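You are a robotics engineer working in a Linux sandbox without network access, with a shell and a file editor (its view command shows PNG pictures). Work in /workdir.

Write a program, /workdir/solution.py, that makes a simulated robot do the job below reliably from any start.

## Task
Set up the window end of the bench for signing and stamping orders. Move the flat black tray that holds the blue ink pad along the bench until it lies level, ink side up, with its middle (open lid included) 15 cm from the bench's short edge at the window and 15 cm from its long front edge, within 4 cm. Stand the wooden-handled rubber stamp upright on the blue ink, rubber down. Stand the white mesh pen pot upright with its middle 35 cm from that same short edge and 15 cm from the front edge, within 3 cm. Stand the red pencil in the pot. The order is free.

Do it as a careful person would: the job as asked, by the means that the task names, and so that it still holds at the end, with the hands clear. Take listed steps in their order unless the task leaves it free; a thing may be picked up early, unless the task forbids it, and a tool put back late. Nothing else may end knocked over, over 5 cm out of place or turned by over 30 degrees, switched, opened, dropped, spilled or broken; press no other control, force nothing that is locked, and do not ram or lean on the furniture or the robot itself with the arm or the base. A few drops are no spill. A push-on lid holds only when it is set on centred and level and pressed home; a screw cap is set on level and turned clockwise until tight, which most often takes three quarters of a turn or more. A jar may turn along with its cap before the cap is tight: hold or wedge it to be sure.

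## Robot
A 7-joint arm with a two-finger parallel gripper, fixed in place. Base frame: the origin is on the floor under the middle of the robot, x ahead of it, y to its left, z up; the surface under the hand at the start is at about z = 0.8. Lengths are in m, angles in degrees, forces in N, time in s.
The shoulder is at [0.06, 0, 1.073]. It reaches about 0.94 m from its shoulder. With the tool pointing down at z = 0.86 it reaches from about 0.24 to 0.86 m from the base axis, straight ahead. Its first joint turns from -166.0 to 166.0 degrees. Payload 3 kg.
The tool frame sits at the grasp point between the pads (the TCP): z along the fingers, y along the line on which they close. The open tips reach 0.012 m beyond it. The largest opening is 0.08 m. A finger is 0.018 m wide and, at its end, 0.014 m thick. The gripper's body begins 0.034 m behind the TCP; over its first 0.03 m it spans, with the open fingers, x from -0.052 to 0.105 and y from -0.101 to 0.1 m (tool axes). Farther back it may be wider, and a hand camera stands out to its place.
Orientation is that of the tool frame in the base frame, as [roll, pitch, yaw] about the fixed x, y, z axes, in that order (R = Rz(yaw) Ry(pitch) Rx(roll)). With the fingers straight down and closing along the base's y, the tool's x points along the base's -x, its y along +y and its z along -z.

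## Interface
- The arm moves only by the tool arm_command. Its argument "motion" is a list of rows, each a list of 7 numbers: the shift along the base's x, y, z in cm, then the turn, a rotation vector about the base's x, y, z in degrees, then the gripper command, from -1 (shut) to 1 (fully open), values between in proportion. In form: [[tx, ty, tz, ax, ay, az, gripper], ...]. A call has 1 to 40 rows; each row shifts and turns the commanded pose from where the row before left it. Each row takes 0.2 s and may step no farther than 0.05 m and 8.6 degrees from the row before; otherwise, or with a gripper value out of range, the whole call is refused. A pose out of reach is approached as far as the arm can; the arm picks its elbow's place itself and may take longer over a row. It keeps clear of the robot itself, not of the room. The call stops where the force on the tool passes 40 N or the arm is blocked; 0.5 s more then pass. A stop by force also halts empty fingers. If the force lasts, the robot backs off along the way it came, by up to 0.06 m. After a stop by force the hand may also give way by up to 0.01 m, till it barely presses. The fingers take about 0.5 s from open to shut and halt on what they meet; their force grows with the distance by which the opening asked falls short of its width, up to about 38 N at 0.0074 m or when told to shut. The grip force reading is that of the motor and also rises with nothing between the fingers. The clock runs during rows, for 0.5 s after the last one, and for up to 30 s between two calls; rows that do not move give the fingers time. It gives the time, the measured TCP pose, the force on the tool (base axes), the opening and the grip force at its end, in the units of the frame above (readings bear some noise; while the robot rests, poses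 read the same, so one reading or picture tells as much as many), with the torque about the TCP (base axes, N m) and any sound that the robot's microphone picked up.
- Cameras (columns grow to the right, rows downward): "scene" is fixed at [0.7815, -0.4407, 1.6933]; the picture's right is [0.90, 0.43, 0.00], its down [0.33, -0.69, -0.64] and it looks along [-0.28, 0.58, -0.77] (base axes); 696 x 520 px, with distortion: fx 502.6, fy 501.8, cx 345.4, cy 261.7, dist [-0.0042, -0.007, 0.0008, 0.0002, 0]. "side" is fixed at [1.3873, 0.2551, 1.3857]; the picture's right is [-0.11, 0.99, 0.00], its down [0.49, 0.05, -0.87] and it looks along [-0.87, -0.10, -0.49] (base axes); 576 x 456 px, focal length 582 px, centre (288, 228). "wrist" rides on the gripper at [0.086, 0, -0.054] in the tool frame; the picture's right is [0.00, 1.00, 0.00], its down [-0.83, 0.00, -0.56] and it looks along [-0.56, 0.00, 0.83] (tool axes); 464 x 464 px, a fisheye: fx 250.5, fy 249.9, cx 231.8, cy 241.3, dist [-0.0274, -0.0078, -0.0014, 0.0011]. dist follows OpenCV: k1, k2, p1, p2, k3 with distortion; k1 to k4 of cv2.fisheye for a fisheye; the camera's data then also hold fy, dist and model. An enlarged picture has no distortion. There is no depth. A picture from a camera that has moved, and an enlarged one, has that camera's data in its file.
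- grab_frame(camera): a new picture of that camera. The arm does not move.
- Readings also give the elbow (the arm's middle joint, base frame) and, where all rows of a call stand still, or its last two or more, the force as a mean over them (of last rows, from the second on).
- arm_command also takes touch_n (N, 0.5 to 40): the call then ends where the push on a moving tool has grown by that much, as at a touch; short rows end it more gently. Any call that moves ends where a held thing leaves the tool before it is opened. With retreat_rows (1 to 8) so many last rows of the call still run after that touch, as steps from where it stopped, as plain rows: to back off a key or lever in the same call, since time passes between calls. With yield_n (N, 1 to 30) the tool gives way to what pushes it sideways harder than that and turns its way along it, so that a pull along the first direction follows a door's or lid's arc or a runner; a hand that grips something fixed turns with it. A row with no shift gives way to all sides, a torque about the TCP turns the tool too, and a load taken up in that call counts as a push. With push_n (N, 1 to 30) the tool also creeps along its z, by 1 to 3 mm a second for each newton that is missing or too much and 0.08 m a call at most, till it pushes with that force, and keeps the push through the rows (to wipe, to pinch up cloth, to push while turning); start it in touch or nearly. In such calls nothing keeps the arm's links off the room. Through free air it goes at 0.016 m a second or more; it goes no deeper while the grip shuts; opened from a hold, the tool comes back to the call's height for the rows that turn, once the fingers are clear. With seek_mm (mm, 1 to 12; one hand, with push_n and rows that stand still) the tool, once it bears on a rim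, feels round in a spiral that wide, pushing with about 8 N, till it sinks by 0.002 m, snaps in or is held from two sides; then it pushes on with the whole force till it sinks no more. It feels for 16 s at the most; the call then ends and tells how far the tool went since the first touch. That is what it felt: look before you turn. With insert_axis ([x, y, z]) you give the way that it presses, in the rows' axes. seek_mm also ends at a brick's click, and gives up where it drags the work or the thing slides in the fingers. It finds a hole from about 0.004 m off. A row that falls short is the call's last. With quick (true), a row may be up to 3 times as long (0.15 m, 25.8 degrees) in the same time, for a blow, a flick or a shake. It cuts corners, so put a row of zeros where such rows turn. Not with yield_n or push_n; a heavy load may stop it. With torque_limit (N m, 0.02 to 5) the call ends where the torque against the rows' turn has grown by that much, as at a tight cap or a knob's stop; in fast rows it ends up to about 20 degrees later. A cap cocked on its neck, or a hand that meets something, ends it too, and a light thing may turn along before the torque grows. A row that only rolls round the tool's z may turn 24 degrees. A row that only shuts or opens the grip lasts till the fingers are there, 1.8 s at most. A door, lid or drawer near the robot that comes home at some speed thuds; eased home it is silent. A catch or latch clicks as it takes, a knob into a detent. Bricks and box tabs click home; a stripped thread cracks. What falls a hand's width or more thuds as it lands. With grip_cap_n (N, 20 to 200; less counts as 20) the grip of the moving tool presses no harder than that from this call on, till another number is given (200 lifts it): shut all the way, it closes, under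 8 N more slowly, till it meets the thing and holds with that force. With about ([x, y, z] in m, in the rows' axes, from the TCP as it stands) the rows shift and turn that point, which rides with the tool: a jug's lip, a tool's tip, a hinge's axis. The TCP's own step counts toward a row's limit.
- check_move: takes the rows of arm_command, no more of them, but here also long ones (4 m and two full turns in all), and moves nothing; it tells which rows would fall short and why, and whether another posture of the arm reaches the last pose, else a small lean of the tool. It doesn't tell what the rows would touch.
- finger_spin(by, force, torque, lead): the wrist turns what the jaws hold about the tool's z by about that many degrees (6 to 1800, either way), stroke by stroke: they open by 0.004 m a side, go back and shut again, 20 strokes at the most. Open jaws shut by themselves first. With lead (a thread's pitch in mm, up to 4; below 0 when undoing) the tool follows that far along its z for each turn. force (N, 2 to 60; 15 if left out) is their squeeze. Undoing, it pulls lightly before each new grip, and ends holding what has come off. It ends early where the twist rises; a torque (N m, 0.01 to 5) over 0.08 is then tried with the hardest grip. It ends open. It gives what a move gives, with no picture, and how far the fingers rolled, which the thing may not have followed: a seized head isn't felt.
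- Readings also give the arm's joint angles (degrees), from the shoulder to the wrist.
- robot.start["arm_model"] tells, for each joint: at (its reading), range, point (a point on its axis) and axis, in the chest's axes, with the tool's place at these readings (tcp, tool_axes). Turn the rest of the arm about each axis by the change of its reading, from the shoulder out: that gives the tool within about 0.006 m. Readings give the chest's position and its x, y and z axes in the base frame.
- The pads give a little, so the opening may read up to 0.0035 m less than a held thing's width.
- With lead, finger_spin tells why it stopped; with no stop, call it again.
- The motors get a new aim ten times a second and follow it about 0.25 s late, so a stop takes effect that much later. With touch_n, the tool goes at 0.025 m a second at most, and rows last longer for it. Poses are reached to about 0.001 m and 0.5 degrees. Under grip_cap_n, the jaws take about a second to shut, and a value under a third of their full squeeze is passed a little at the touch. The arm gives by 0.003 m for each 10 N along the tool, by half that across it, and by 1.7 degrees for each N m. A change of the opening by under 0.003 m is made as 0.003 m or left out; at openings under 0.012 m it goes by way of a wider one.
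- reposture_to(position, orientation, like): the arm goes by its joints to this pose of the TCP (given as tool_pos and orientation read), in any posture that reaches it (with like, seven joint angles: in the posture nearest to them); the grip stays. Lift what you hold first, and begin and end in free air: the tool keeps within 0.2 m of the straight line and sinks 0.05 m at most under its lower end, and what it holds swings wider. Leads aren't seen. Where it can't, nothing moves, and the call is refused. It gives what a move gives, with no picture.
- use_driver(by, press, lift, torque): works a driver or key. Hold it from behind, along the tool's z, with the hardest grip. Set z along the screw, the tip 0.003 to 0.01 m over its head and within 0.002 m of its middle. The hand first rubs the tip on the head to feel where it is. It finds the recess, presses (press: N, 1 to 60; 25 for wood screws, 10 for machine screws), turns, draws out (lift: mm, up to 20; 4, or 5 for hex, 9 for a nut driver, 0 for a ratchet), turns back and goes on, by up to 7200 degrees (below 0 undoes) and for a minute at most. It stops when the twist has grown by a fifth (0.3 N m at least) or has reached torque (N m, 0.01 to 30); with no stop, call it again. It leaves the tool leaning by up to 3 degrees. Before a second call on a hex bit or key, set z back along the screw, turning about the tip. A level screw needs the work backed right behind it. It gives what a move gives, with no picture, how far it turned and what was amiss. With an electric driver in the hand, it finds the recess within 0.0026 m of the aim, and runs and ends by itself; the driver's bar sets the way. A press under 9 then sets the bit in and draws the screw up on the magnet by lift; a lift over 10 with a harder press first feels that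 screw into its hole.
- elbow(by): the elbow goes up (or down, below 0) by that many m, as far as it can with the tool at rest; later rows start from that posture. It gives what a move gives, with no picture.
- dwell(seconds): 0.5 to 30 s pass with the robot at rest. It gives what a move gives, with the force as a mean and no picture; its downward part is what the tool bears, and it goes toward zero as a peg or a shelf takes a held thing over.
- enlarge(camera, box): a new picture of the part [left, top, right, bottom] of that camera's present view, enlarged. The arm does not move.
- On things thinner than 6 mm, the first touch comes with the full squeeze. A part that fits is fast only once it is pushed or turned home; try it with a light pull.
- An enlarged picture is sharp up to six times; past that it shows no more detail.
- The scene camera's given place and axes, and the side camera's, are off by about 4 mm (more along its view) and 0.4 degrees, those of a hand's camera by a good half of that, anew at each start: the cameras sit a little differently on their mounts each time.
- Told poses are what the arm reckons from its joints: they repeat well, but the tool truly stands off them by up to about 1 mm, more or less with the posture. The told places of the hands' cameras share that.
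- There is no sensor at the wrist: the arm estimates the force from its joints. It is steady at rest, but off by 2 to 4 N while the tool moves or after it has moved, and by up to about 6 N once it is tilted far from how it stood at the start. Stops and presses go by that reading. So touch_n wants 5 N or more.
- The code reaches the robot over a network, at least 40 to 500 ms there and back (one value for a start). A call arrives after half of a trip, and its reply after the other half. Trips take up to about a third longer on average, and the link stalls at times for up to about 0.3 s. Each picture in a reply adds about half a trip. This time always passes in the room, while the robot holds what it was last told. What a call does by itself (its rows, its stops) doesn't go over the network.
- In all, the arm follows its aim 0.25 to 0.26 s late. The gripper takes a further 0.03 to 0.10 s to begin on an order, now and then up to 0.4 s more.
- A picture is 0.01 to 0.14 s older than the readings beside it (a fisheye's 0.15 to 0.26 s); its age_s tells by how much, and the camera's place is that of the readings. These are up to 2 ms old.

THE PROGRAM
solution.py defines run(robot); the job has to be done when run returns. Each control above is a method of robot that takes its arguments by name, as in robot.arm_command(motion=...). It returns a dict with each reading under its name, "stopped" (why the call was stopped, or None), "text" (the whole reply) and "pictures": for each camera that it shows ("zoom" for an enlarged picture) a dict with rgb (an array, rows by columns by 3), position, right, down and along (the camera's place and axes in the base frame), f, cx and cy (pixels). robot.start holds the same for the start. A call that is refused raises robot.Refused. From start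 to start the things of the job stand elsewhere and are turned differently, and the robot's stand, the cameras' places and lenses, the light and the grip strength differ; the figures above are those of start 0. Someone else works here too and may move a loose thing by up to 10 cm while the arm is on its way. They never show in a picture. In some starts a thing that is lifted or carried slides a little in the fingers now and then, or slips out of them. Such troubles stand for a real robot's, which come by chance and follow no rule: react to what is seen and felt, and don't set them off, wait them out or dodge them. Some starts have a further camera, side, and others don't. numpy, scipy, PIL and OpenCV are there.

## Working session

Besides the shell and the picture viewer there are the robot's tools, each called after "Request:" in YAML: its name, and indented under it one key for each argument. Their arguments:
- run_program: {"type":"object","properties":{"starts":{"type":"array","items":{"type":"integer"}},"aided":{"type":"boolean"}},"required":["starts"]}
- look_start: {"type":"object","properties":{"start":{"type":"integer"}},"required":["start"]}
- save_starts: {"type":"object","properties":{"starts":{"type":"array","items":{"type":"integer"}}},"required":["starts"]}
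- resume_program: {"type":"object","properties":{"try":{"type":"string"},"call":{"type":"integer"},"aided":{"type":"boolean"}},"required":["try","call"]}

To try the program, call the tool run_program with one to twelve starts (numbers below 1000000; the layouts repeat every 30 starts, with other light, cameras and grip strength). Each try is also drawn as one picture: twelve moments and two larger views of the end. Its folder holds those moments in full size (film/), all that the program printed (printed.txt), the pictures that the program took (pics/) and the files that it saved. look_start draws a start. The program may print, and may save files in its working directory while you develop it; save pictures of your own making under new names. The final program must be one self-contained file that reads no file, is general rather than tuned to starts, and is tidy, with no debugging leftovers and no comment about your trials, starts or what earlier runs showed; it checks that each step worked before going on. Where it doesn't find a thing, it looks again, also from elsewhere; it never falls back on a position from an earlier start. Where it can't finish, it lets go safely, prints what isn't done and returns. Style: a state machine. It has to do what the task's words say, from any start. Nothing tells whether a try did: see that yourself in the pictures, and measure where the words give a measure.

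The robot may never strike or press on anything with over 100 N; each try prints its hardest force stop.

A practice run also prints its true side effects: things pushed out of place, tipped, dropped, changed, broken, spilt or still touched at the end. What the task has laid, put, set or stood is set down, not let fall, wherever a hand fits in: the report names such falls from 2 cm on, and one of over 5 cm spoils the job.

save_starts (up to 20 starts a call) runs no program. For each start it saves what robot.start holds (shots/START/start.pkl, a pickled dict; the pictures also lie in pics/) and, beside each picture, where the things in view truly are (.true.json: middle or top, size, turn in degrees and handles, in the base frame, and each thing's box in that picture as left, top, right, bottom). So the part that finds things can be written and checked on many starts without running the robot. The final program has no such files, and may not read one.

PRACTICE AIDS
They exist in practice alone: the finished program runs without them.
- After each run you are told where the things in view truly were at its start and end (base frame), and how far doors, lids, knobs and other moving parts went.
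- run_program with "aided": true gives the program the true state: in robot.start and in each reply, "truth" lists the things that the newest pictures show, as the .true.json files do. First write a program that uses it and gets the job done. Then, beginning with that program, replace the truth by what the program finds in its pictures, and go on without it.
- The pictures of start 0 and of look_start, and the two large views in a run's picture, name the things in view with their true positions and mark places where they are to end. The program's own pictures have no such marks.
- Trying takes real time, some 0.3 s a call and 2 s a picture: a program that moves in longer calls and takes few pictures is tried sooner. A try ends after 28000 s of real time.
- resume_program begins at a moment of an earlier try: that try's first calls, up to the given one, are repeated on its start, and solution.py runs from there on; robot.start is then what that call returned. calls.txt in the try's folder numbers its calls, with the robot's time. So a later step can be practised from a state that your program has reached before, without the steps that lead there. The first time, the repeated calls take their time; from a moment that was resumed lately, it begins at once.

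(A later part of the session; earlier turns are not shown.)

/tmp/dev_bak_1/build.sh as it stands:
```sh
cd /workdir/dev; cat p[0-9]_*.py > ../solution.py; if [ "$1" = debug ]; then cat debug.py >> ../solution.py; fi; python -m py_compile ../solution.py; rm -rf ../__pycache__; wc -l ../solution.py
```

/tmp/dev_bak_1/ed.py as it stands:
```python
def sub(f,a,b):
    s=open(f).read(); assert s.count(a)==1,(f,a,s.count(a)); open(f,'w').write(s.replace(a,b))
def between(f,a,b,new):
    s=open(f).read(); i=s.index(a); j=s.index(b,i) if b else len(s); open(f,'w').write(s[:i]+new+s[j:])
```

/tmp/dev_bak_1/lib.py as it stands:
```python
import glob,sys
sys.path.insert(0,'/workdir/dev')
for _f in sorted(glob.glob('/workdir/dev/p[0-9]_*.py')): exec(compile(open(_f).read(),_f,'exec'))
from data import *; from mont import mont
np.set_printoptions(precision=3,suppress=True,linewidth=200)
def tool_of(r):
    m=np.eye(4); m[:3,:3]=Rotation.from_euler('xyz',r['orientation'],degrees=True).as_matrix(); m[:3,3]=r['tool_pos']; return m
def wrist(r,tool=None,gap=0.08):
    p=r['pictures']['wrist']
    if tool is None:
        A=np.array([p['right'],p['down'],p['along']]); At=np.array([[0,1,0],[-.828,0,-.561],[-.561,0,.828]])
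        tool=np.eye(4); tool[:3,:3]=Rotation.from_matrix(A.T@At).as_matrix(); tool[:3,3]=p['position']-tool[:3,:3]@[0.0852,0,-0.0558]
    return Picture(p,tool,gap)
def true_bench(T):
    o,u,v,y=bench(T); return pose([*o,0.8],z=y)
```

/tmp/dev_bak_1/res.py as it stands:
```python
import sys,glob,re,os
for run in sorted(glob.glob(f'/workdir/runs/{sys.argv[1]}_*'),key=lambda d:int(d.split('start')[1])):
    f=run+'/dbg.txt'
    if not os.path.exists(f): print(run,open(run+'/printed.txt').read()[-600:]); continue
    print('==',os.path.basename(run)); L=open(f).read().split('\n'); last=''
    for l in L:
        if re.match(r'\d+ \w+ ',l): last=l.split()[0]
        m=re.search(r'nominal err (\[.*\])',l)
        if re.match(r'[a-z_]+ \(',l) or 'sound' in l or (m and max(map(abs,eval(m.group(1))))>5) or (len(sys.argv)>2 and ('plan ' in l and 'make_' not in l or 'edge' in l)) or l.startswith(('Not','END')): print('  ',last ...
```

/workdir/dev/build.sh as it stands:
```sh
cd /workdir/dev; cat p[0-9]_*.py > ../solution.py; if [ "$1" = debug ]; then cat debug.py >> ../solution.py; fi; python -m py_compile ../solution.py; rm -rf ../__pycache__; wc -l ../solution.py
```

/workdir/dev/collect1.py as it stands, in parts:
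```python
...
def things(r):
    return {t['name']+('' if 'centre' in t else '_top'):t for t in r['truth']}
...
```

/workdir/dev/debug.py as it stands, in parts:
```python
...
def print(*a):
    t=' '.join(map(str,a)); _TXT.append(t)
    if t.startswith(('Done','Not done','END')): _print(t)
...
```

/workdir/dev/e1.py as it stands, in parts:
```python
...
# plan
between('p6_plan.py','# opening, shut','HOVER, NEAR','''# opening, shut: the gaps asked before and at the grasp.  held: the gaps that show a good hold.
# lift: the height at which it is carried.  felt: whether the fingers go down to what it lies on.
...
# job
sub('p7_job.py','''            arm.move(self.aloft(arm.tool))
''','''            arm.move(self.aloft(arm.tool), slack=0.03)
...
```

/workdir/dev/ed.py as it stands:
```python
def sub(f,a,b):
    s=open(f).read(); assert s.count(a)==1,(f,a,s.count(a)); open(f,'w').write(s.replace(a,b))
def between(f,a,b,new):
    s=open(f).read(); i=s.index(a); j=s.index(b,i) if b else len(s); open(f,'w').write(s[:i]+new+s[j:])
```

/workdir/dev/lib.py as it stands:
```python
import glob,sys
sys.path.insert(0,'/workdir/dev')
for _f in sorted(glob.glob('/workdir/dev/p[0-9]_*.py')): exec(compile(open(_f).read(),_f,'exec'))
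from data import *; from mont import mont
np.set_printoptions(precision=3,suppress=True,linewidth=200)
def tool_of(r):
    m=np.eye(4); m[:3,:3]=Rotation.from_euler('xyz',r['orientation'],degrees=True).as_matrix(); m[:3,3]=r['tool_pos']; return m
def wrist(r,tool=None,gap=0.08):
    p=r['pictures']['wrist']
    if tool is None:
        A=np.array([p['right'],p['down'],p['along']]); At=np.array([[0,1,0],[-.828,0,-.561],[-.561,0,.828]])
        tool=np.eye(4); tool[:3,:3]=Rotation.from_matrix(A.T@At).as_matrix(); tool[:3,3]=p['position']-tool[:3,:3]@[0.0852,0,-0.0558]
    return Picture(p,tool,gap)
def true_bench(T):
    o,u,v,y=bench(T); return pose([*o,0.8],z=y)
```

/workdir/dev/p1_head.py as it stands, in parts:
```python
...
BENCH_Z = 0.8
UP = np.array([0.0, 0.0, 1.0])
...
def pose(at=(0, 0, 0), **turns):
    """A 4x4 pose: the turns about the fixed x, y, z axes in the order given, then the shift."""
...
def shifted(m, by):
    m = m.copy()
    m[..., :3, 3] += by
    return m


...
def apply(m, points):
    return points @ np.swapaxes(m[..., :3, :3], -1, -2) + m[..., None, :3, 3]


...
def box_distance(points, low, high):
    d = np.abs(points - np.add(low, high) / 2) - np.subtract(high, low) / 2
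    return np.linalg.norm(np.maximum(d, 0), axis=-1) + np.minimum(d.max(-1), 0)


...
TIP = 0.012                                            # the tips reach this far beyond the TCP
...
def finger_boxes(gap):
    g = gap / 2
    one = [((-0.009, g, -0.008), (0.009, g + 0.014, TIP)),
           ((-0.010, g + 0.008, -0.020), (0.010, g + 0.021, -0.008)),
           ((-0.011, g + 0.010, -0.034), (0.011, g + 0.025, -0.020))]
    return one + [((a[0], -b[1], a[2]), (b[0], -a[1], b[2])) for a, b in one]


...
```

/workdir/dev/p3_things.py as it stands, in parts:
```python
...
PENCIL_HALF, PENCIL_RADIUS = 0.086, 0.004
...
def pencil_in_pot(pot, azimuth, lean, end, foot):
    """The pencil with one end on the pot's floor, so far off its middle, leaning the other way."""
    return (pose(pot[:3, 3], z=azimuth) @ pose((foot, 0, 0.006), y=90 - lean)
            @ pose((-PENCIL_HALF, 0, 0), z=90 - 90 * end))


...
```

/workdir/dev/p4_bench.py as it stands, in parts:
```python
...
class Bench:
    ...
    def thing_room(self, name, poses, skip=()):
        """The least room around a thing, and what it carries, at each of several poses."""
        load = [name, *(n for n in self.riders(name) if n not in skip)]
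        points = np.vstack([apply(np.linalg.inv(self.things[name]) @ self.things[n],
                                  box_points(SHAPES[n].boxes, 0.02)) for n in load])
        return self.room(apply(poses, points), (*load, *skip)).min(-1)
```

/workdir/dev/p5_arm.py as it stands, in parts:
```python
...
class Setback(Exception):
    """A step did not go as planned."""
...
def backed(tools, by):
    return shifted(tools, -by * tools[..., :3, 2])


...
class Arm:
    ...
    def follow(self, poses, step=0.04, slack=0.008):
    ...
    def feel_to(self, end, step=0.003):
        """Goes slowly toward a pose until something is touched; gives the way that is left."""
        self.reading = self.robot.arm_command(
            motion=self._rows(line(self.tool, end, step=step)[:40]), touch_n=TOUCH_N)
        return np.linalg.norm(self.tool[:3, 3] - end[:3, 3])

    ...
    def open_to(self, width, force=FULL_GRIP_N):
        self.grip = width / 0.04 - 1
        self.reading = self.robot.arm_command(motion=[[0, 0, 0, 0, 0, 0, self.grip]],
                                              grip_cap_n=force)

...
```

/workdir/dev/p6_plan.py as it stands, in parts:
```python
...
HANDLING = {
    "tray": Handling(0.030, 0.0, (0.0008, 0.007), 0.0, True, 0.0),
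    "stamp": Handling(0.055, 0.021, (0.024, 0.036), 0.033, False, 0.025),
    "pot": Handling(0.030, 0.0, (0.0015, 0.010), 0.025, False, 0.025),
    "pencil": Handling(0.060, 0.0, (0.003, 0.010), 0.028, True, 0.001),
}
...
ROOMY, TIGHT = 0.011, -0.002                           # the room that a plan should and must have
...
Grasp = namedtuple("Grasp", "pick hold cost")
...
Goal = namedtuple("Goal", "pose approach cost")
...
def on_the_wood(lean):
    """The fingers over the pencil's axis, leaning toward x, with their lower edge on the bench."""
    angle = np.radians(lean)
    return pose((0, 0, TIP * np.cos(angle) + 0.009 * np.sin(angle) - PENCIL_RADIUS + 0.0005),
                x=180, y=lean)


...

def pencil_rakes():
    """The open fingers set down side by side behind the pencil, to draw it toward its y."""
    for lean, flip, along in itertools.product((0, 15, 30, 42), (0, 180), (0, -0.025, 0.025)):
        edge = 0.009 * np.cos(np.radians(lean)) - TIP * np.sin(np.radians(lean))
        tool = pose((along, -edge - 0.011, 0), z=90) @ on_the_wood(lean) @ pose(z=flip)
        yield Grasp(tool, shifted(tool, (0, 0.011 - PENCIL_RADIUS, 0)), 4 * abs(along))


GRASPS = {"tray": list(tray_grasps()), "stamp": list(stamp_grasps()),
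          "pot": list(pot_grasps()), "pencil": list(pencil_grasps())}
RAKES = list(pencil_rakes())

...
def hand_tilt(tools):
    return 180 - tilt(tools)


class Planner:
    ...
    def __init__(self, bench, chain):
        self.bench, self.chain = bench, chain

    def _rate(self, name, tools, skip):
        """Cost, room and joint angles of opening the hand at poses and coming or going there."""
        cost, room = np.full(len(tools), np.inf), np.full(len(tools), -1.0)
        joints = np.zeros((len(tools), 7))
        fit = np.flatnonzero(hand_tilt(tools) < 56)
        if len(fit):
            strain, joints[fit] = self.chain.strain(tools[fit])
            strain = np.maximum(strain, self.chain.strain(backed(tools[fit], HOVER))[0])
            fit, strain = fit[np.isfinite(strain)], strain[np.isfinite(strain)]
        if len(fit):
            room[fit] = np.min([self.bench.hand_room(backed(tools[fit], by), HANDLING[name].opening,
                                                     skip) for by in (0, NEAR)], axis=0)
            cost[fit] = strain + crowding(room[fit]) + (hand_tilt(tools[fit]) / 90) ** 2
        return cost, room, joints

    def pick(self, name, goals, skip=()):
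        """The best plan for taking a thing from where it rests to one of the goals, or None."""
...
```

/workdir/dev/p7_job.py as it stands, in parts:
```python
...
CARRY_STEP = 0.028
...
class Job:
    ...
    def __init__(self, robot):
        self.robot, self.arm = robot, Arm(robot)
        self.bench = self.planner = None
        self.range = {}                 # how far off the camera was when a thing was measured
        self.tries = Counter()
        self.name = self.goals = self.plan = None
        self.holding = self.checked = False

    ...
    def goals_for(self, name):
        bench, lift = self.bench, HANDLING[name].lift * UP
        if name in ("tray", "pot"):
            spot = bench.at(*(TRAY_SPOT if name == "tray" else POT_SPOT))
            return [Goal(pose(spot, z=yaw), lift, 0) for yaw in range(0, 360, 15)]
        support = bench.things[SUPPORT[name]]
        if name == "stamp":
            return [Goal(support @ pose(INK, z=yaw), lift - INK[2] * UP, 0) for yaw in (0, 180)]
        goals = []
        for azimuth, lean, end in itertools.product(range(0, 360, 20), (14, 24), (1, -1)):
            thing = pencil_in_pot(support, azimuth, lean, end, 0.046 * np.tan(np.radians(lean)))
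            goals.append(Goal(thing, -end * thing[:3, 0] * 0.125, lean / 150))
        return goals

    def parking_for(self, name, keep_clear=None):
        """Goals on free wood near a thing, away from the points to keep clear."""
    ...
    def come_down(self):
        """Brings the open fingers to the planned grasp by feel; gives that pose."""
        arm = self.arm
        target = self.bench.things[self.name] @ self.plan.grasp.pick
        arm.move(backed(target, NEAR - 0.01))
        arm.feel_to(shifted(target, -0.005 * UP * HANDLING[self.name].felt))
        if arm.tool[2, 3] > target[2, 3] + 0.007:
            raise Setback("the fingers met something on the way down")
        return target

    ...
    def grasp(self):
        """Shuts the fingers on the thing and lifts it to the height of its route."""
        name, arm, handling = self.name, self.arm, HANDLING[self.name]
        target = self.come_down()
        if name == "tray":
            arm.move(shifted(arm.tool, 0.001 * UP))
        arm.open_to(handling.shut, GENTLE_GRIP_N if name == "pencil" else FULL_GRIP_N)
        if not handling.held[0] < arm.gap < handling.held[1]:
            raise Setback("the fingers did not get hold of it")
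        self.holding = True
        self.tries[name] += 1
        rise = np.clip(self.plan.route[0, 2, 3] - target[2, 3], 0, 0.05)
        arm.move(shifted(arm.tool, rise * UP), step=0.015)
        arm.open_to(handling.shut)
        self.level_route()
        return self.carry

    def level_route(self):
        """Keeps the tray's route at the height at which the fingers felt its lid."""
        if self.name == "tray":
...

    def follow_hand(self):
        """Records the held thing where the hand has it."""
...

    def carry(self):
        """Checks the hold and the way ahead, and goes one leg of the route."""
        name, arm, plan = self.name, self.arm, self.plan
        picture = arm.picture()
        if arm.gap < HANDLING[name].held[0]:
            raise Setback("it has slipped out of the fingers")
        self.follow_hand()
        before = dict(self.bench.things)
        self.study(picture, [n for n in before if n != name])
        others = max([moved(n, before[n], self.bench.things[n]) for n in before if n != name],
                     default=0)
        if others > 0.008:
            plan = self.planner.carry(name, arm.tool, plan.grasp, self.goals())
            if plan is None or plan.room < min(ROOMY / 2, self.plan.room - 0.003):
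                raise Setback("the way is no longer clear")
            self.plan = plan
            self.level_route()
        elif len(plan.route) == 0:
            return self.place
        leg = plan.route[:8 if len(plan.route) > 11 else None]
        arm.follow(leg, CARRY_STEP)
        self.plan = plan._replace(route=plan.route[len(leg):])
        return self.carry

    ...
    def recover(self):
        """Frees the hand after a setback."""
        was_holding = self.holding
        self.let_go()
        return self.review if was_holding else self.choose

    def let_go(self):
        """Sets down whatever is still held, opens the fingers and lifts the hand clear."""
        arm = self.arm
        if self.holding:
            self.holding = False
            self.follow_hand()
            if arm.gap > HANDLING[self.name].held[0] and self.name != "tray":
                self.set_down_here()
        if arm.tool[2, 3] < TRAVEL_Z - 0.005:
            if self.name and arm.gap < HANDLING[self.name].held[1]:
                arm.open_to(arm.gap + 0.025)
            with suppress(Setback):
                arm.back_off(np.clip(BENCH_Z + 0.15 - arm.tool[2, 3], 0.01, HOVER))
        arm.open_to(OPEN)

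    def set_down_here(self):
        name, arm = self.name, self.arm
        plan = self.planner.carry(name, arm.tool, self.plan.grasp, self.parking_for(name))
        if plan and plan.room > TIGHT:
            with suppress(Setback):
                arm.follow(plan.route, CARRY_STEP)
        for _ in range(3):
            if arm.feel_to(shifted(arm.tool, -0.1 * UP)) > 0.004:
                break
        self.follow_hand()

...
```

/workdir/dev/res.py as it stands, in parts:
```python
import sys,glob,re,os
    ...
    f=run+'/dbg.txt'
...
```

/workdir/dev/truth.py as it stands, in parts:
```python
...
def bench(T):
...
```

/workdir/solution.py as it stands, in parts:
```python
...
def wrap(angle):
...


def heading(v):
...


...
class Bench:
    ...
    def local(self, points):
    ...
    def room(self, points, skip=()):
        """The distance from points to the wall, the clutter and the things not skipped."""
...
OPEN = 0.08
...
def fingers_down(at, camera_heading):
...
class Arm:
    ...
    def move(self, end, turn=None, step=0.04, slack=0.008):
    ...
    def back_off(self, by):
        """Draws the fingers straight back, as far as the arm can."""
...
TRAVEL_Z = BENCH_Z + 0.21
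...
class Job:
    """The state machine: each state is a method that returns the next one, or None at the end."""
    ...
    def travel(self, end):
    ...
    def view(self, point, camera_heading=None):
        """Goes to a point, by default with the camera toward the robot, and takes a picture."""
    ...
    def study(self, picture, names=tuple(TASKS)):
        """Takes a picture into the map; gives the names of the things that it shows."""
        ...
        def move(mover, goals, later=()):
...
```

```bash
cd /workdir/dev && cat > e2.py <<'EOF'
from ed import *
sub('p6_plan.py','''    angle = np.radians(lean)
    return pose((0, 0, TIP''','''    angle = np.radians(abs(lean))
    return pose((0, 0, TIP''')
between('p6_plan.py','def pencil_rakes','GRASPS = ','''def pencil_rakes():
    """The open fingers set down side by side behind the pencil, to draw it toward its y."""
    for lean, flip, along in itertools.product((0, 15, 30, 42), (0, 180), (0, -0.025, 0.025)):
        angle, spare = np.radians(lean), 0.005
        hand = on_the_wood(lean)
        behind = (0.009 + PENCIL_RADIUS + spare) / np.cos(angle) - hand[2, 3] * np.tan(angle)
        tool = pose((along, -behind, 0), z=90) @ hand @ pose(z=flip)
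        yield Grasp(tool, shifted(tool, (0, spare / np.cos(angle), 0)), 4 * abs(along))


''')
sub('p6_plan.py','''        self.bench, self.chain = bench, chain
''','''        self.bench, self.chain = bench, chain
        self.mishaps = []               # tool poses at which a step failed, to be shunned
''')
sub('p6_plan.py','''(hand_tilt(tools[fit]) / 90) ** 2
''','''(hand_tilt(tools[fit]) / 90) ** 2
        for mishap in self.mishaps:
            cost += 0.3 * (np.abs(tools - mishap).max((1, 2)) < 0.1)
''')
sub('p7_job.py','''        was_holding = self.holding
''','''        was_holding = self.holding
        self.planner.mishaps.append(self.arm.tool)
''')
sub('p7_job.py','''            thing = pencil_in_pot(support, azimuth, lean, end, 0.046 * np.tan(np.radians(lean)))
            goals.append(Goal(thing, -end * thing[:3, 0] * 0.125, lean / 150))
''','''            foot = 0.046 * np.tan(np.radians(lean))
            through_middle = pose(z=azimuth)[:3, :3] @ [-1.25 * foot, 0, 0.118]
            goals.append(Goal(pencil_in_pot(support, azimuth, lean, end, foot), through_middle,
                              lean / 150))
''')
sub('p7_job.py','''        arm.feel_to(shifted(target, -0.005 * UP * HANDLING[self.name].felt))
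        if arm.tool[2, 3] > target[2, 3] + 0.007:
''','''        arm.feel_to(backed(target, -0.006 * HANDLING[self.name].felt))
        if arm.tool[2, 3] > target[2, 3] + 0.0045:
''')
EOF
python e2.py && python - <<'EOF'
from lib import *
for g in RAKES[::6]:
    print(g.pick[:3,3], g.pick[:3,2], np.min([box_distance(apply(np.linalg.inv(backed(g.pick,b)),np.array([[0.035,0,0.]])),*bx) for bx in finger_boxes(.06) for b in np.arange(0,.03,.002)]))
EOF
python t20.py "[13,17]"; grep -h "held gap" ../runs/01[0-5]*/dbg.txt | awk '{print $3}' | sort | uniq -c | tr '\n' ' '
```

```text
[ 0.    -0.018  0.009] [ 0. -0. -1.] 0.009000000000000003
[ 0.    -0.016  0.01 ] [ 0.    -0.259 -0.966] 0.009000000000000003
[ 0.    -0.014  0.011] [ 0.    -0.5   -0.866] 0.009000000000000003
[ 0.    -0.014  0.011] [ 0.    -0.669 -0.743] 0.009
13 pencil ends [[1.122 0.122 0.004]
 [1.034 0.27  0.004]] shoulder [ 0.463 -0.437  0.273] dist 0.8830956913041756
direct None
park None
rake 0.7 0.0181 [1.035 0.17  0.004] tilt 42.0 onward 0.0116 0.0116
rake 0.77 0.0198 [1.005 0.152 0.004] tilt 42.0 onward 0.0075 0.0356
17 pencil ends [[0.901 0.254 0.004]
 [1.072 0.239 0.004]] shoulder [ 0.413 -0.387  0.273] dist 0.8548410700100926
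direct (np.float64(43.61949468231541), np.float64(-0.061023499553598134))
park (np.float64(44.269555351058635), np.float64(-0.05565072906367325))
rake 0.72 0.0075 [0.982 0.197 0.004] tilt 30.0 onward -0.0103 0.0046
rake 0.72 0.0075 [0.979 0.162 0.004] tilt 30.0 onward 0.0125 0.0229
      3 0.0019       9 0.0020       6 0.0021      19 0.0022       9 0.0023       4 0.0028       5 0.0029      10 0.0030       2 0.0031       2 0.0032       4 0.0040       1 0.0041       3 0.0043       9 0.0048       4 0.0049       4 0.0051       5 0.0053       3 0.0054       5 0.0055       9 0.0057       5 0.0058       9 0.0059       5 0.0060       2 0.0061      13 0.0062      10 0.0067       1 0.0285       6 0.0298       4 0.0300       2 0.0301       2 0.0302       3 0.0304       8 0.0306       2 0.0307       6 0.0308       6 0.0310       2 0.0311       5 0.0312 
```

```bash
cd /workdir/dev && cat > e3.py <<'EOF'
from ed import *
sub('p7_job.py','''        self.name = self.goals = self.plan = None
''','''        self.name = self.goals = self.plan = self.first_gap = None
''')
sub('p7_job.py','''        arm.open_to(handling.shut)
        self.level_route()
''','''        arm.open_to(handling.shut)
        self.first_gap = arm.gap
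        self.level_route()
''')
sub('p7_job.py','''        self.follow_hand()
        before = dict''','''        if abs(arm.gap - self.first_gap) > 0.0015 and len(plan.route):
            raise Setback("it has slid in the fingers")
        self.follow_hand()
        before = dict''')
between('p7_job.py','    def set_down_here','        for _ in range(3):','''    def set_down(self):
        """Lets the held thing down by feel where it is, or else on free wood nearby."""
        name, arm = self.name, self.arm
        below = shifted(self.bench.things[name], -HANDLING[name].lift * UP)
        if below[2, 3] > BENCH_Z + 0.012 or self.bench.thing_room(name, below[None])[0] < ROOMY:
            plan = self.planner.carry(name, arm.tool, self.plan.grasp, self.parking_for(name))
            if plan and plan.room > TIGHT:
                with suppress(Setback):
                    arm.follow(plan.route, CARRY_STEP)
''')
sub('p7_job.py','self.set_down_here()','self.set_down()')
EOF
python e3.py && sh build.sh debug
```

```text
1620 ../solution.py
```

Request:
run_program:
  starts: [13,14,9,11,12,15,16,19]
  aided: true

```text
start 13: the program ran to its end; ended at 337 s after 253 calls; force stops 0; side effects: none; picture: runs/016_start13/film.png
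truly, at the start (base frame, m): ink pad middle [0.501, 0.275, 0.808], turned 154.0 degrees; bench left end top [0.325, 0.594, 0.8], turned -45.0 degrees; rubber stamp middle [0.46, 0.438, 0.839], turned 174.0 degrees; ink pad top [0.517, 0.308, 0.814], turned 154.0 degrees; pen pot middle [0.702, 0.292, 0.849], turned 132.0 degrees; pencil middle [0.943, 0.013, 0.804], turned 76.0 degrees
truly, at the end (base frame, m): ink pad middle [0.25, 0.633, 0.808], turned 150.0 degrees; bench left end top [0.325, 0.594, 0.8], turned -45.0 degrees; rubber stamp middle [0.264, 0.668, 0.853], turned 151.0 degrees; ink pad top [0.268, 0.664, 0.814], turned 150.0 degrees; pen pot middle [0.396, 0.493, 0.849], turned 131.0 degrees; pencil middle [0.388, 0.506, 0.875], turned -56.0 degrees; measuring jug middle [0.438, 0.863, 0.872], turned 155.0 degrees; wooden clapper middle [0.587, 0.827, 0.822], turned 48.0 degrees
truly, parts that move: water mist bottle trigger turns from 0 (shut) to 20 (open) degrees: -0 at the start, -0 to -0 on the way, -0 at the end
Done.
END t 337.2 tries {'stamp': 1, 'tray': 1, 'pot': 3, 'pencil': 5} cpu 25

start 14: the program ran to its end; ended at 263 s after 197 calls; force stops 0; side effects: none; picture: runs/016_start14/film.png
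truly, at the start (base frame, m): ink pad middle [0.518, 0.18, 0.808], turned 21.0 degrees; bench left end top [0.325, 0.523, 0.8], turned -45.0 degrees; rubber stamp middle [0.525, 0.457, 0.839], turned 146.0 degrees; ink pad top [0.532, 0.147, 0.814], turned 21.0 degrees; pen pot middle [0.758, 0.047, 0.849], turned -22.0 degrees; pencil middle [0.792, -0.055, 0.804], turned -152.0 degrees; measuring jug middle [0.438, 0.792, 0.872], turned 155.0 degrees
truly, at the end (base frame, m): ink pad middle [0.262, 0.562, 0.808], turned 60.0 degrees; bench left end top [0.325, 0.523, 0.8], turned -45.0 degrees; rubber stamp middle [0.294, 0.546, 0.853], turned -122.0 degrees; ink pad top [0.294, 0.544, 0.814], turned 60.0 degrees; pen pot middle [0.401, 0.42, 0.849], turned -20.0 degrees; pencil middle [0.403, 0.404, 0.876], turned -83.0 degrees; measuring jug middle [0.438, 0.792, 0.872], turned 155.0 degrees; wooden clapper middle [0.587, 0.757, 0.822], turned 48.0 degrees
truly, parts that move: water mist bottle trigger turns from 0 (shut) to 20 (open) degrees: -0 at the start, -0 to -0 on the way, -0 at the end
Done.
END t 262.9 tries {'tray': 1, 'stamp': 1, 'pot': 1, 'pencil': 2} cpu 15

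start 9: the program ran to its end; ended at 259 s after 179 calls; force stops 0; side effects: none; picture: runs/016_start9/film.png
truly, at the start (base frame, m): ink pad middle [0.531, 0.204, 0.808], turned -67.0 degrees; bench left end top [0.361, 0.488, 0.8], turned -45.0 degrees; rubber stamp middle [0.462, 0.528, 0.839], turned -43.0 degrees; ink pad top [0.498, 0.19, 0.814], turned -67.0 degrees; pen pot middle [0.66, 0.081, 0.849], turned -56.0 degrees; pencil middle [0.723, -0.016, 0.804], turned -150.0 degrees
truly, at the end (base frame, m): ink pad middle [0.292, 0.528, 0.808], turned 45.0 degrees; bench left end top [0.361, 0.488, 0.8], turned -45.0 degrees; rubber stamp middle [0.32, 0.502, 0.853], turned -135.0 degrees; ink pad top [0.318, 0.503, 0.814], turned 45.0 degrees; pen pot middle [0.432, 0.384, 0.849], turned -56.0 degrees; pencil middle [0.421, 0.395, 0.875], turned -28.0 degrees; measuring jug middle [0.474, 0.757, 0.872], turned 155.0 degrees; wooden clapper middle [0.622, 0.721, 0.822], turned 48.0 degrees
truly, parts that move: water mist bottle trigger turns from 0 (shut) to 20 (open) degrees: -0 at the start, -0 to -0 on the way, -0 at the end
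Done.
END t 258.2 tries {'tray': 1, 'stamp': 1, 'pot': 1, 'pencil': 1} cpu 15

start 11: the program ran to its end; ended at 279 s after 209 calls; force stops 0; side effects: none; picture: runs/016_start11/film.png
truly, at the start (base frame, m): ink pad middle [0.625, 0.15, 0.808], turned 58.0 degrees; bench left end top [0.361, 0.559, 0.8], turned -45.0 degrees; rubber stamp middle [0.468, 0.247, 0.839], turned -120.0 degrees; ink pad top [0.655, 0.132, 0.814], turned 58.0 degrees; pen pot middle [0.765, 0.006, 0.849], turned -149.0 degrees; pencil middle [0.873, 0.059, 0.804], turned 143.0 degrees
truly, at the end (base frame, m): ink pad middle [0.291, 0.599, 0.808], turned -135.0 degrees; bench left end top [0.361, 0.559, 0.8], turned -45.0 degrees; rubber stamp middle [0.265, 0.624, 0.853], turned -137.0 degrees; ink pad top [0.266, 0.625, 0.814], turned -135.0 degrees; pen pot middle [0.434, 0.455, 0.849], turned -150.0 degrees; pencil middle [0.418, 0.458, 0.876], turned 156.0 degrees; measuring jug middle [0.474, 0.827, 0.872], turned 155.0 degrees; wooden clapper middle [0.622, 0.792, 0.822], turned 48.0 degrees
truly, parts that move: water mist bottle trigger turns from 0 (shut) to 20 (open) degrees: -0 at the start, -0 to -0 on the way, -0 at the end
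Done.
END t 278.5 tries {'tray': 1, 'stamp': 3, 'pot': 1, 'pencil': 2} cpu 21

start 12: the program ran to its end; ended at 266 s after 166 calls; force stops 0; side effects: none; picture: runs/016_start12/film.png
truly, at the start (base frame, m): ink pad middle [0.572, 0.297, 0.808], turned 54.0 degrees; bench left end top [0.361, 0.488, 0.8], turned -45.0 degrees; rubber stamp middle [0.44, 0.26, 0.839], turned -90.0 degrees; ink pad top [0.601, 0.276, 0.814], turned 54.0 degrees; pen pot middle [0.655, 0.047, 0.849], turned 6.0 degrees; pencil middle [0.804, -0.011, 0.804], turned 94.0 degrees
truly, at the end (base frame, m): ink pad middle [0.288, 0.533, 0.808], turned 60.0 degrees; bench left end top [0.361, 0.488, 0.8], turned -45.0 degrees; rubber stamp middle [0.32, 0.518, 0.853], turned -124.0 degrees; ink pad top [0.32, 0.515, 0.814], turned 60.0 degrees; pen pot middle [0.433, 0.389, 0.849], turned 1.0 degrees; pencil middle [0.418, 0.397, 0.876], turned 147.0 degrees; measuring jug middle [0.474, 0.757, 0.872], turned 155.0 degrees; wooden clapper middle [0.622, 0.721, 0.822], turned 48.0 degrees
truly, parts that move: water mist bottle trigger turns from 0 (shut) to 20 (open) degrees: -0 at the start, -0 to -0 on the way, -0 at the end
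Done.
END t 265.5 tries {'stamp': 1, 'tray': 1, 'pot': 1, 'pencil': 1} cpu 17

start 15: the program ran to its end; ended at 330 s after 212 calls; force stops 0; side effects: none; picture: runs/016_start15/film.png
truly, at the start (base frame, m): ink pad middle [0.586, 0.175, 0.808], turned -45.0 degrees; bench left end top [0.36, 0.559, 0.8], turned -45.0 degrees; rubber stamp middle [0.511, 0.41, 0.839], turned -104.0 degrees; ink pad top [0.561, 0.149, 0.814], turned -45.0 degrees; pen pot middle [0.866, 0.017, 0.849], turned 47.0 degrees; pencil middle [0.817, -0.046, 0.804], turned -33.0 degrees
truly, at the end (base frame, m): ink pad middle [0.289, 0.602, 0.808], turned -45.0 degrees; bench left end top [0.36, 0.559, 0.8], turned -45.0 degrees; rubber stamp middle [0.262, 0.573, 0.853], turned -44.0 degrees; ink pad top [0.263, 0.577, 0.814], turned -45.0 degrees; pen pot middle [0.427, 0.461, 0.849], turned 46.0 degrees; pencil middle [0.417, 0.472, 0.875], turned -43.0 degrees; measuring jug middle [0.473, 0.828, 0.872], turned 155.0 degrees; wooden clapper middle [0.622, 0.792, 0.822], turned 48.0 degrees
truly, parts that move: water mist bottle trigger turns from 0 (shut) to 20 (open) degrees: -0 at the start, -0 to -0 on the way, -0 at the end
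Done.
END t 329.7 tries {'stamp': 2, 'tray': 1, 'pot': 1, 'pencil': 1} cpu 19

start 16: the program ran to its end; ended at 224 s after 170 calls; force stops 0; side effects: none; picture: runs/016_start16/film.png
truly, at the start (base frame, m): ink pad middle [0.585, 0.235, 0.808], turned -36.0 degrees; bench left end top [0.325, 0.523, 0.8], turned -45.0 degrees; rubber stamp middle [0.456, 0.544, 0.839], turned -78.0 degrees; ink pad top [0.564, 0.205, 0.814], turned -36.0 degrees; pen pot middle [0.665, 0.124, 0.849], turned 34.0 degrees; pencil middle [0.777, 0.006, 0.804], turned -36.0 degrees
truly, at the end (base frame, m): ink pad middle [0.256, 0.559, 0.808], turned -60.0 degrees; bench left end top [0.325, 0.523, 0.8], turned -45.0 degrees; rubber stamp middle [0.227, 0.542, 0.853], turned -62.0 degrees; ink pad top [0.224, 0.541, 0.814], turned -60.0 degrees; pen pot middle [0.393, 0.418, 0.849], turned 30.0 degrees; pencil middle [0.382, 0.428, 0.875], turned -40.0 degrees; measuring jug middle [0.438, 0.792, 0.872], turned 155.0 degrees; wooden clapper middle [0.587, 0.757, 0.822], turned 48.0 degrees
truly, parts that move: water mist bottle trigger turns from 0 (shut) to 20 (open) degrees: -0 at the start, -0 to -0 on the way, -0 at the end
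Done.
END t 223.3 tries {'tray': 1, 'stamp': 1, 'pot': 1, 'pencil': 1} cpu 14

start 19: the program ran to its end; ended at 335 s after 233 calls; force stops 0; side effects: none; picture: runs/016_start19/film.png
truly, at the start (base frame, m): ink pad middle [0.493, 0.278, 0.808], turned -125.0 degrees; bench left end top [0.29, 0.488, 0.8], turned -45.0 degrees; rubber stamp middle [0.429, 0.446, 0.839], turned -58.0 degrees; ink pad top [0.463, 0.299, 0.814], turned -125.0 degrees; pen pot middle [0.634, -0.021, 0.849], turned 124.0 degrees; pencil middle [0.838, -0.125, 0.804], turned 139.0 degrees
truly, at the end (base frame, m): ink pad middle [0.218, 0.531, 0.808], turned -90.0 degrees; bench left end top [0.29, 0.488, 0.8], turned -45.0 degrees; rubber stamp middle [0.184, 0.531, 0.853], turned 93.0 degrees; ink pad top [0.182, 0.531, 0.814], turned -90.0 degrees; pen pot middle [0.358, 0.388, 0.849], turned 124.0 degrees; pencil middle [0.344, 0.396, 0.876], turned 156.0 degrees; measuring jug middle [0.403, 0.757, 0.872], turned 155.0 degrees; wooden clapper middle [0.552, 0.721, 0.822], turned 48.0 degrees
truly, parts that move: water mist bottle trigger turns from 0 (shut) to 20 (open) degrees: -0 at the start, -0 to -0 on the way, -0 at the end; spray button slides from 0 (shut) to 5 (open) mm: -0 at the start, -0 to -0 on the way, -0 at the end
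Done.
END t 334.4 tries {'tray': 1, 'stamp': 3, 'pot': 1, 'pencil': 3} cpu 16
```

```bash
cd /workdir/dev && python res.py 016; grep -h -A3 "place pencil" ../runs/016*/dbg.txt | grep feel | cut -c1-70 | paste - - -
```

```text
== 016_start9
   179 END t 258.2 tries {'tray': 1, 'stamp': 1, 'pot': 1, 'pencil': 1} cpu 15
== 016_start11
   76 carry (stamp): stopped in row 10: the held thing left the tool; the commanded pose is now the measured one
   193 place (pencil): it met something on the way down
   209 END t 278.5 tries {'tray': 1, 'stamp': 3, 'pot': 1, 'pencil': 2} cpu 21
== 016_start12
   166 END t 265.5 tries {'stamp': 1, 'tray': 1, 'pot': 1, 'pencil': 1} cpu 17
== 016_start13
   100 carry (pot): stopped in row 5: the held thing left the tool; the commanded pose is now the measured one
   177 carry (pencil): it has slipped out of the fingers
   194 approach (pencil): it has moved
   253 END t 337.2 tries {'stamp': 1, 'tray': 1, 'pot': 3, 'pencil': 5} cpu 25
== 016_start14
   139 approach (pencil): it has moved
   197 END t 262.9 tries {'tray': 1, 'stamp': 1, 'pot': 1, 'pencil': 2} cpu 15
== 016_start15
   212 END t 329.7 tries {'stamp': 2, 'tray': 1, 'pot': 1, 'pencil': 1} cpu 19
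== 016_start16
   170 END t 223.3 tries {'tray': 1, 'stamp': 1, 'pot': 1, 'pencil': 1} cpu 14
== 016_start19
   72 carry (stamp): it has slipped out of the fingers
   169 carry (pencil): stopped in row 4: the held thing left the tool; the commanded pose is now the measured one
   201 held gap 0.0055 nominal err [6, -2, -3]
   201 held gap 0.0055 nominal err [3, 0, -6]
   201 held gap 0.0055 nominal err [3, -1, -6]
   233 END t 334.4 tries {'tray': 1, 'stamp': 3, 'pot': 1, 'pencil': 3} cpu 16
   feel left 16.3 z 1.0139 f [1.8, -1.0, 2.3]	   feel left 0.7 z 0.9985 f [-0.6, -1.3, -0.8]	   feel left 1.3 z 0.9460 f [0.7, -1.2, -0.5]
   feel left 0.5 z 0.9385 f [-0.1, -0.8, -1.1]	   feel left 2.2 z 0.9994 f [-2.1, -0.3, 1.4]	   feel left 0.8 z 0.9470 f [-1.4, 0.8, 0.5]
   feel left 0.9 z 0.9392 f [-2.1, 1.9, 2.9]	   feel left 0.5 z 0.9981 f [2.3, 0.5, -0.7]	   feel left 1.2 z 0.9479 f [2.7, 2.1, 1.3]
   feel left 0.6 z 0.9379 f [1.2, 1.3, -1.6]	   feel left 0.0 z 0.9979 f [-1.0, 0.5, 1.3]	   feel left 1.8 z 0.9477 f [-1.6, -0.3, 0.9]
   feel left 1.9 z 0.9402 f [-2.2, 0.1, 4.9]	   feel left 1.1 z 0.9983 f [0.1, 0.1, 0.6]	   feel left 0.7 z 0.9477 f [-1.2, -0.2, 1.5]
   feel left 1.3 z 0.9396 f [0.0, 0.9, 2.9]	   feel left 0.2 z 0.9974 f [0.3, -1.7, -0.8]	   feel left 1.2 z 0.9477 f [-0.6, -0.2, -1.0]
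   feel left 0.4 z 0.9379 f [-0.5, -1.6, -1.0]	   feel left 1.5 z 0.9963 f [1.7, 0.9, 0.2]	   feel left 1.2 z 0.9467 f [1.9, 0.5, -1.1]
   feel left 0.5 z 0.9380 f [2.5, -0.6, -1.5]		
```

View /workdir/runs/016_start13/film.png

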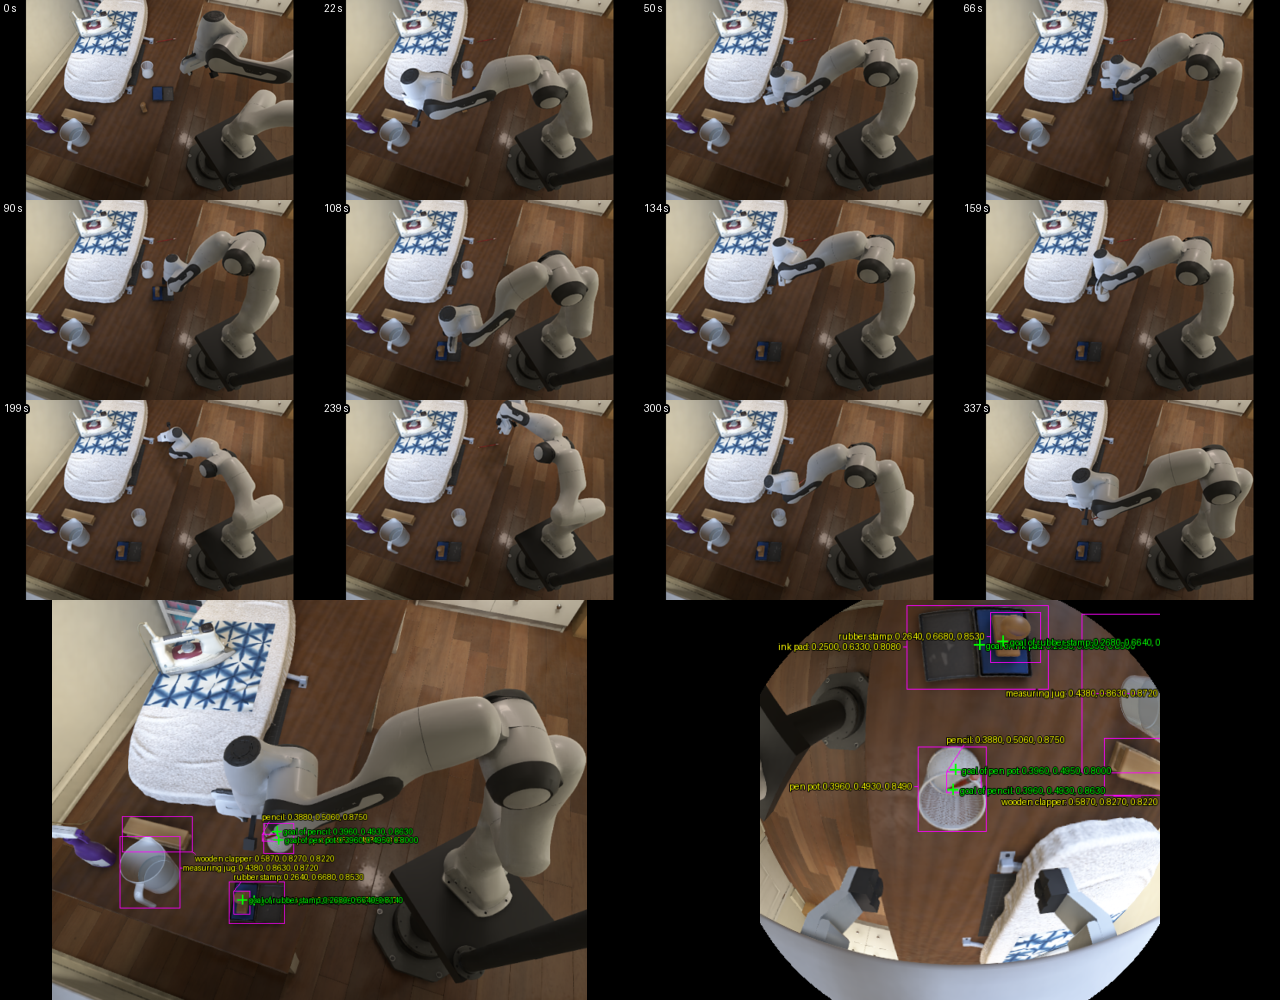

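```bash
cd /workdir/dev && cat > topple.py <<'EOF'

_survey=Job.survey
def _knock(s):
    r=_survey(s); a=s.arm; st=s.bench.things['stamp']
    s.study(s.view(np.append(st[:2,3],TRAVEL_Z))); st=s.bench.things['stamp']
    d=max((st[:3,1],-st[:3,1]),key=lambda d: min(s.bench.room(st[None,:3,3]+d*0.07+0.01*UP,('stamp',))[0], s.bench.local(st[:3,3]+d*0.07)[1]-0.03))
    h=min((heading(d),heading(-d)),key=lambda h: abs(wrap(h-heading(-st[:3,3]))))
    t=fingers_down(st[:3,3]-d*0.035+0.072*UP,h)
    s.travel(backed(t,0.1)); a.open_to(0); a.move(t); a.move(shifted(t,d*0.065),step=0.04); a.back_off(0.14); a.open_to(OPEN)
    s.study(s.view(np.append(st[:2,3],TRAVEL_Z)))
    s.tries['pot']=s.tries['pencil']=99
    return r
_knock.__name__='survey'
Job.survey=_knock
EOF
sh build.sh debug; cat topple.py >> ../solution.py
```

```text
1620 ../solution.py
```

Request:
run_program:
  starts: [0,1,2,6]
  aided: true

```text
start 0: the program ran to its end; ended at 439 s after 182 calls; force stops 0; side effects: stamp tipped; picture: runs/017_start0/film.png
truly, at the start (base frame, m): ink pad middle [0.475, 0.217, 0.808], turned 157.0 degrees; bench left end top [0.29, 0.488, 0.8], turned -45.0 degrees; rubber stamp middle [0.362, 0.327, 0.839], turned 142.0 degrees; ink pad top [0.49, 0.25, 0.814], turned 157.0 degrees; pen pot middle [0.653, 0.19, 0.849], turned -35.0 degrees; pencil middle [0.787, -0.062, 0.804], turned 171.0 degrees; measuring jug middle [0.403, 0.757, 0.872], turned 155.0 degrees
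truly, at the end (base frame, m): ink pad middle [0.475, 0.217, 0.808], turned 157.0 degrees; bench left end top [0.29, 0.488, 0.8], turned -45.0 degrees; rubber stamp middle [0.395, 0.369, 0.816], turned 142.0 degrees; ink pad top [0.49, 0.25, 0.814], turned 157.0 degrees; pen pot middle [0.653, 0.19, 0.849], turned -35.0 degrees; pencil middle [0.787, -0.062, 0.804], turned 171.0 degrees; measuring jug middle [0.403, 0.757, 0.872], turned 155.0 degrees; wooden clapper middle [0.552, 0.721, 0.822], turned 48.0 degrees
truly, parts that move: water mist bottle trigger turns from 0 (shut) to 20 (open) degrees: -0 at the start, -0 to -0 on the way, -0 at the end
Not done: the ink tray is not at its place; the stamp is not standing on the ink; the pen pot is not standing at its place; the pencil is not standing in the pot.
END t 438.2 tries {'pot': 99, 'pencil': 99, 'tray': 9, 'stamp': 9} cpu 171

start 1: the program ran to its end; ended at 147 s after 113 calls; force stops 0; side effects: none; picture: runs/017_start1/film.png
truly, at the start (base frame, m): ink pad middle [0.521, 0.267, 0.808], turned 23.0 degrees; bench left end top [0.29, 0.559, 0.8], turned -45.0 degrees; rubber stamp middle [0.37, 0.357, 0.839], turned -13.0 degrees; ink pad top [0.535, 0.233, 0.814], turned 23.0 degrees; pen pot middle [0.597, 0.095, 0.849], turned -77.0 degrees; pencil middle [0.727, -0.056, 0.804], turned 150.0 degrees
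truly, at the end (base frame, m): ink pad middle [0.215, 0.595, 0.808], turned 90.0 degrees; bench left end top [0.29, 0.559, 0.8], turned -45.0 degrees; rubber stamp middle [0.253, 0.596, 0.853], turned 83.0 degrees; ink pad top [0.251, 0.595, 0.814], turned 90.0 degrees; pen pot middle [0.597, 0.095, 0.849], turned -77.0 degrees; pencil middle [0.727, -0.056, 0.804], turned 150.0 degrees; measuring jug middle [0.403, 0.827, 0.872], turned 155.0 degrees; wooden clapper middle [0.551, 0.792, 0.822], turned 48.0 degrees
truly, parts that move: water mist bottle trigger turns from 0 (shut) to 20 (open) degrees: -0 at the start, -0 to -0 on the way, -0 at the end
Not done: the pen pot is not standing at its place; the pencil is not standing in the pot.
END t 146.8 tries {'pot': 99, 'pencil': 99, 'stamp': 1, 'tray': 1} cpu 16

start 2: the program ran to its end; ended at 265 s after 180 calls; force stops 0; side effects: none; picture: runs/017_start2/film.png
truly, at the start (base frame, m): ink pad middle [0.521, 0.376, 0.808], turned -51.0 degrees; bench left end top [0.325, 0.594, 0.8], turned -45.0 degrees; rubber stamp middle [0.363, 0.412, 0.839], turned -119.0 degrees; ink pad top [0.493, 0.353, 0.814], turned -51.0 degrees; pen pot middle [0.589, 0.195, 0.849], turned 156.0 degrees; pencil middle [0.911, 0.077, 0.804], turned -121.0 degrees
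truly, at the end (base frame, m): ink pad middle [0.259, 0.63, 0.808], turned 105.0 degrees; bench left end top [0.325, 0.594, 0.8], turned -45.0 degrees; rubber stamp middle [0.293, 0.64, 0.853], turned -75.0 degrees; ink pad top [0.294, 0.64, 0.814], turned 105.0 degrees; pen pot middle [0.589, 0.195, 0.849], turned 156.0 degrees; pencil middle [0.911, 0.077, 0.804], turned -121.0 degrees; measuring jug middle [0.438, 0.863, 0.872], turned 155.0 degrees; wooden clapper middle [0.587, 0.828, 0.822], turned 48.0 degrees
truly, parts that move: water mist bottle trigger turns from 0 (shut) to 20 (open) degrees: -0 at the start, -0 to -0 on the way, -0 at the end
Not done: the pen pot is not standing at its place; the pencil is not standing in the pot.
END t 264.9 tries {'pot': 99, 'pencil': 99, 'tray': 1, 'stamp': 3} cpu 21

start 6: the program ran to its end; ended at 143 s after 112 calls; force stops 0; side effects: none; picture: runs/017_start6/film.png
truly, at the start (base frame, m): ink pad middle [0.503, 0.274, 0.808], turned 4.0 degrees; bench left end top [0.361, 0.488, 0.8], turned -45.0 degrees; rubber stamp middle [0.395, 0.467, 0.839], turned 41.0 degrees; ink pad top [0.506, 0.238, 0.814], turned 4.0 degrees; pen pot middle [0.689, 0.161, 0.849], turned 30.0 degrees; pencil middle [0.684, 0.01, 0.804], turned 122.0 degrees
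truly, at the end (base frame, m): ink pad middle [0.296, 0.53, 0.808], turned 75.0 degrees; bench left end top [0.361, 0.488, 0.8], turned -45.0 degrees; rubber stamp middle [0.331, 0.519, 0.853], turned 71.0 degrees; ink pad top [0.33, 0.521, 0.814], turned 75.0 degrees; pen pot middle [0.689, 0.161, 0.849], turned 30.0 degrees; pencil middle [0.684, 0.01, 0.804], turned 122.0 degrees; measuring jug middle [0.474, 0.757, 0.872], turned 155.0 degrees; wooden clapper middle [0.622, 0.721, 0.822], turned 48.0 degrees
truly, parts that move: water mist bottle trigger turns from 0 (shut) to 20 (open) degrees: -0 at the start, -0 to -0 on the way, -0 at the end
Not done: the pen pot is not standing at its place; the pencil is not standing in the pot.
END t 143.2 tries {'pot': 99, 'pencil': 99, 'stamp': 1, 'tray': 1} cpu 12
```

```bash
cd /workdir/dev && python res.py 017 v | grep -v edge | cut -c1-120 | uniq -f1 | head -40; grep -h "stamp at" ../runs/017*/dbg.txt | head -30
```

```text
== 017_start0
   46 make_plan (tray): there is no room to take it
   111 make_plan (stamp): there is no room to take it
   182 Not done: the ink tray is not at its place; the stamp is not standing on the ink; the pen pot is not standing at 
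   182 END t 438.2 tries {'pot': 99, 'pencil': 99, 'tray': 9, 'stamp': 9} cpu 171
== 017_start1
   46 plan stamp cost 0.35 room 17 to [0.63, 0.11, 0.01] tilt 0/0 n 10 cpu 5.3
   78 plan tray cost 0.16 room 26 to [0.15, 0.15, 0.0] tilt 0/0 n 17 cpu 0.2
   113 Not done: the pen pot is not standing at its place; the pencil is not standing in the pot.
   113 END t 146.8 tries {'pot': 99, 'pencil': 99, 'stamp': 1, 'tray': 1} cpu 16
== 017_start2
   45 plan tray cost 0.27 room 18 to [0.15, 0.15, 0.0] tilt 0/0 n 24 cpu 1.0
   75 inspect (stamp): it is no longer where it was
   112 plan stamp cost 1.67 room 13 to [0.35, 0.1, 0.0] tilt 45/45 n 18 cpu 2.4
   148 plan stamp cost 0.28 room 17 to [0.17, 0.18, 0.01] tilt 0/0 n 10 cpu 1.2
   180 Not done: the pen pot is not standing at its place; the pencil is not standing in the pot.
   180 END t 264.9 tries {'pot': 99, 'pencil': 99, 'tray': 1, 'stamp': 3} cpu 21
== 017_start6
   46 plan stamp cost 0.27 room 17 to [0.51, 0.09, 0.01] tilt 0/0 n 13 cpu 3.0
   78 plan tray cost 0.18 room 26 to [0.15, 0.15, 0.0] tilt 0/0 n 12 cpu 0.1
   112 Not done: the pen pot is not standing at its place; the pencil is not standing in the pot.
   112 END t 143.2 tries {'pot': 99, 'pencil': 99, 'stamp': 1, 'tray': 1} cpu 12
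   stamp at [0.394, 0.105, 0.0] tilt 0 err [0, -2, 0]
   stamp at [0.393, 0.12, 0.016] tilt 90 err [0, -2, 0]
   stamp at [0.426, 0.085, 0.0] tilt 0 err [-3, -3, 0]
   stamp at [0.406, 0.118, 0.0] tilt 0 err [-4, -4, 0]
   stamp at [0.632, 0.114, 0.014] tilt 0 err [-2, -3, 0]
   stamp at [0.377, 0.065, 0.0] tilt 0 err [-1, -2, 0]
   stamp at [0.362, 0.061, 0.016] tilt 90 err [0, -3, 0]
   stamp at [0.35, 0.1, 0.0] tilt 0 err [2, -2, 0]
   stamp at [0.165, 0.182, 0.014] tilt 0 err [0, 2, 0]
   stamp at [0.268, 0.176, 0.0] tilt 0 err [0, 0, 0]
   stamp at [0.236, 0.18, 0.0] tilt 0 err [0, 1, 0]
   stamp at [0.508, 0.091, 0.014] tilt 0 err [0, 0, 0]
```

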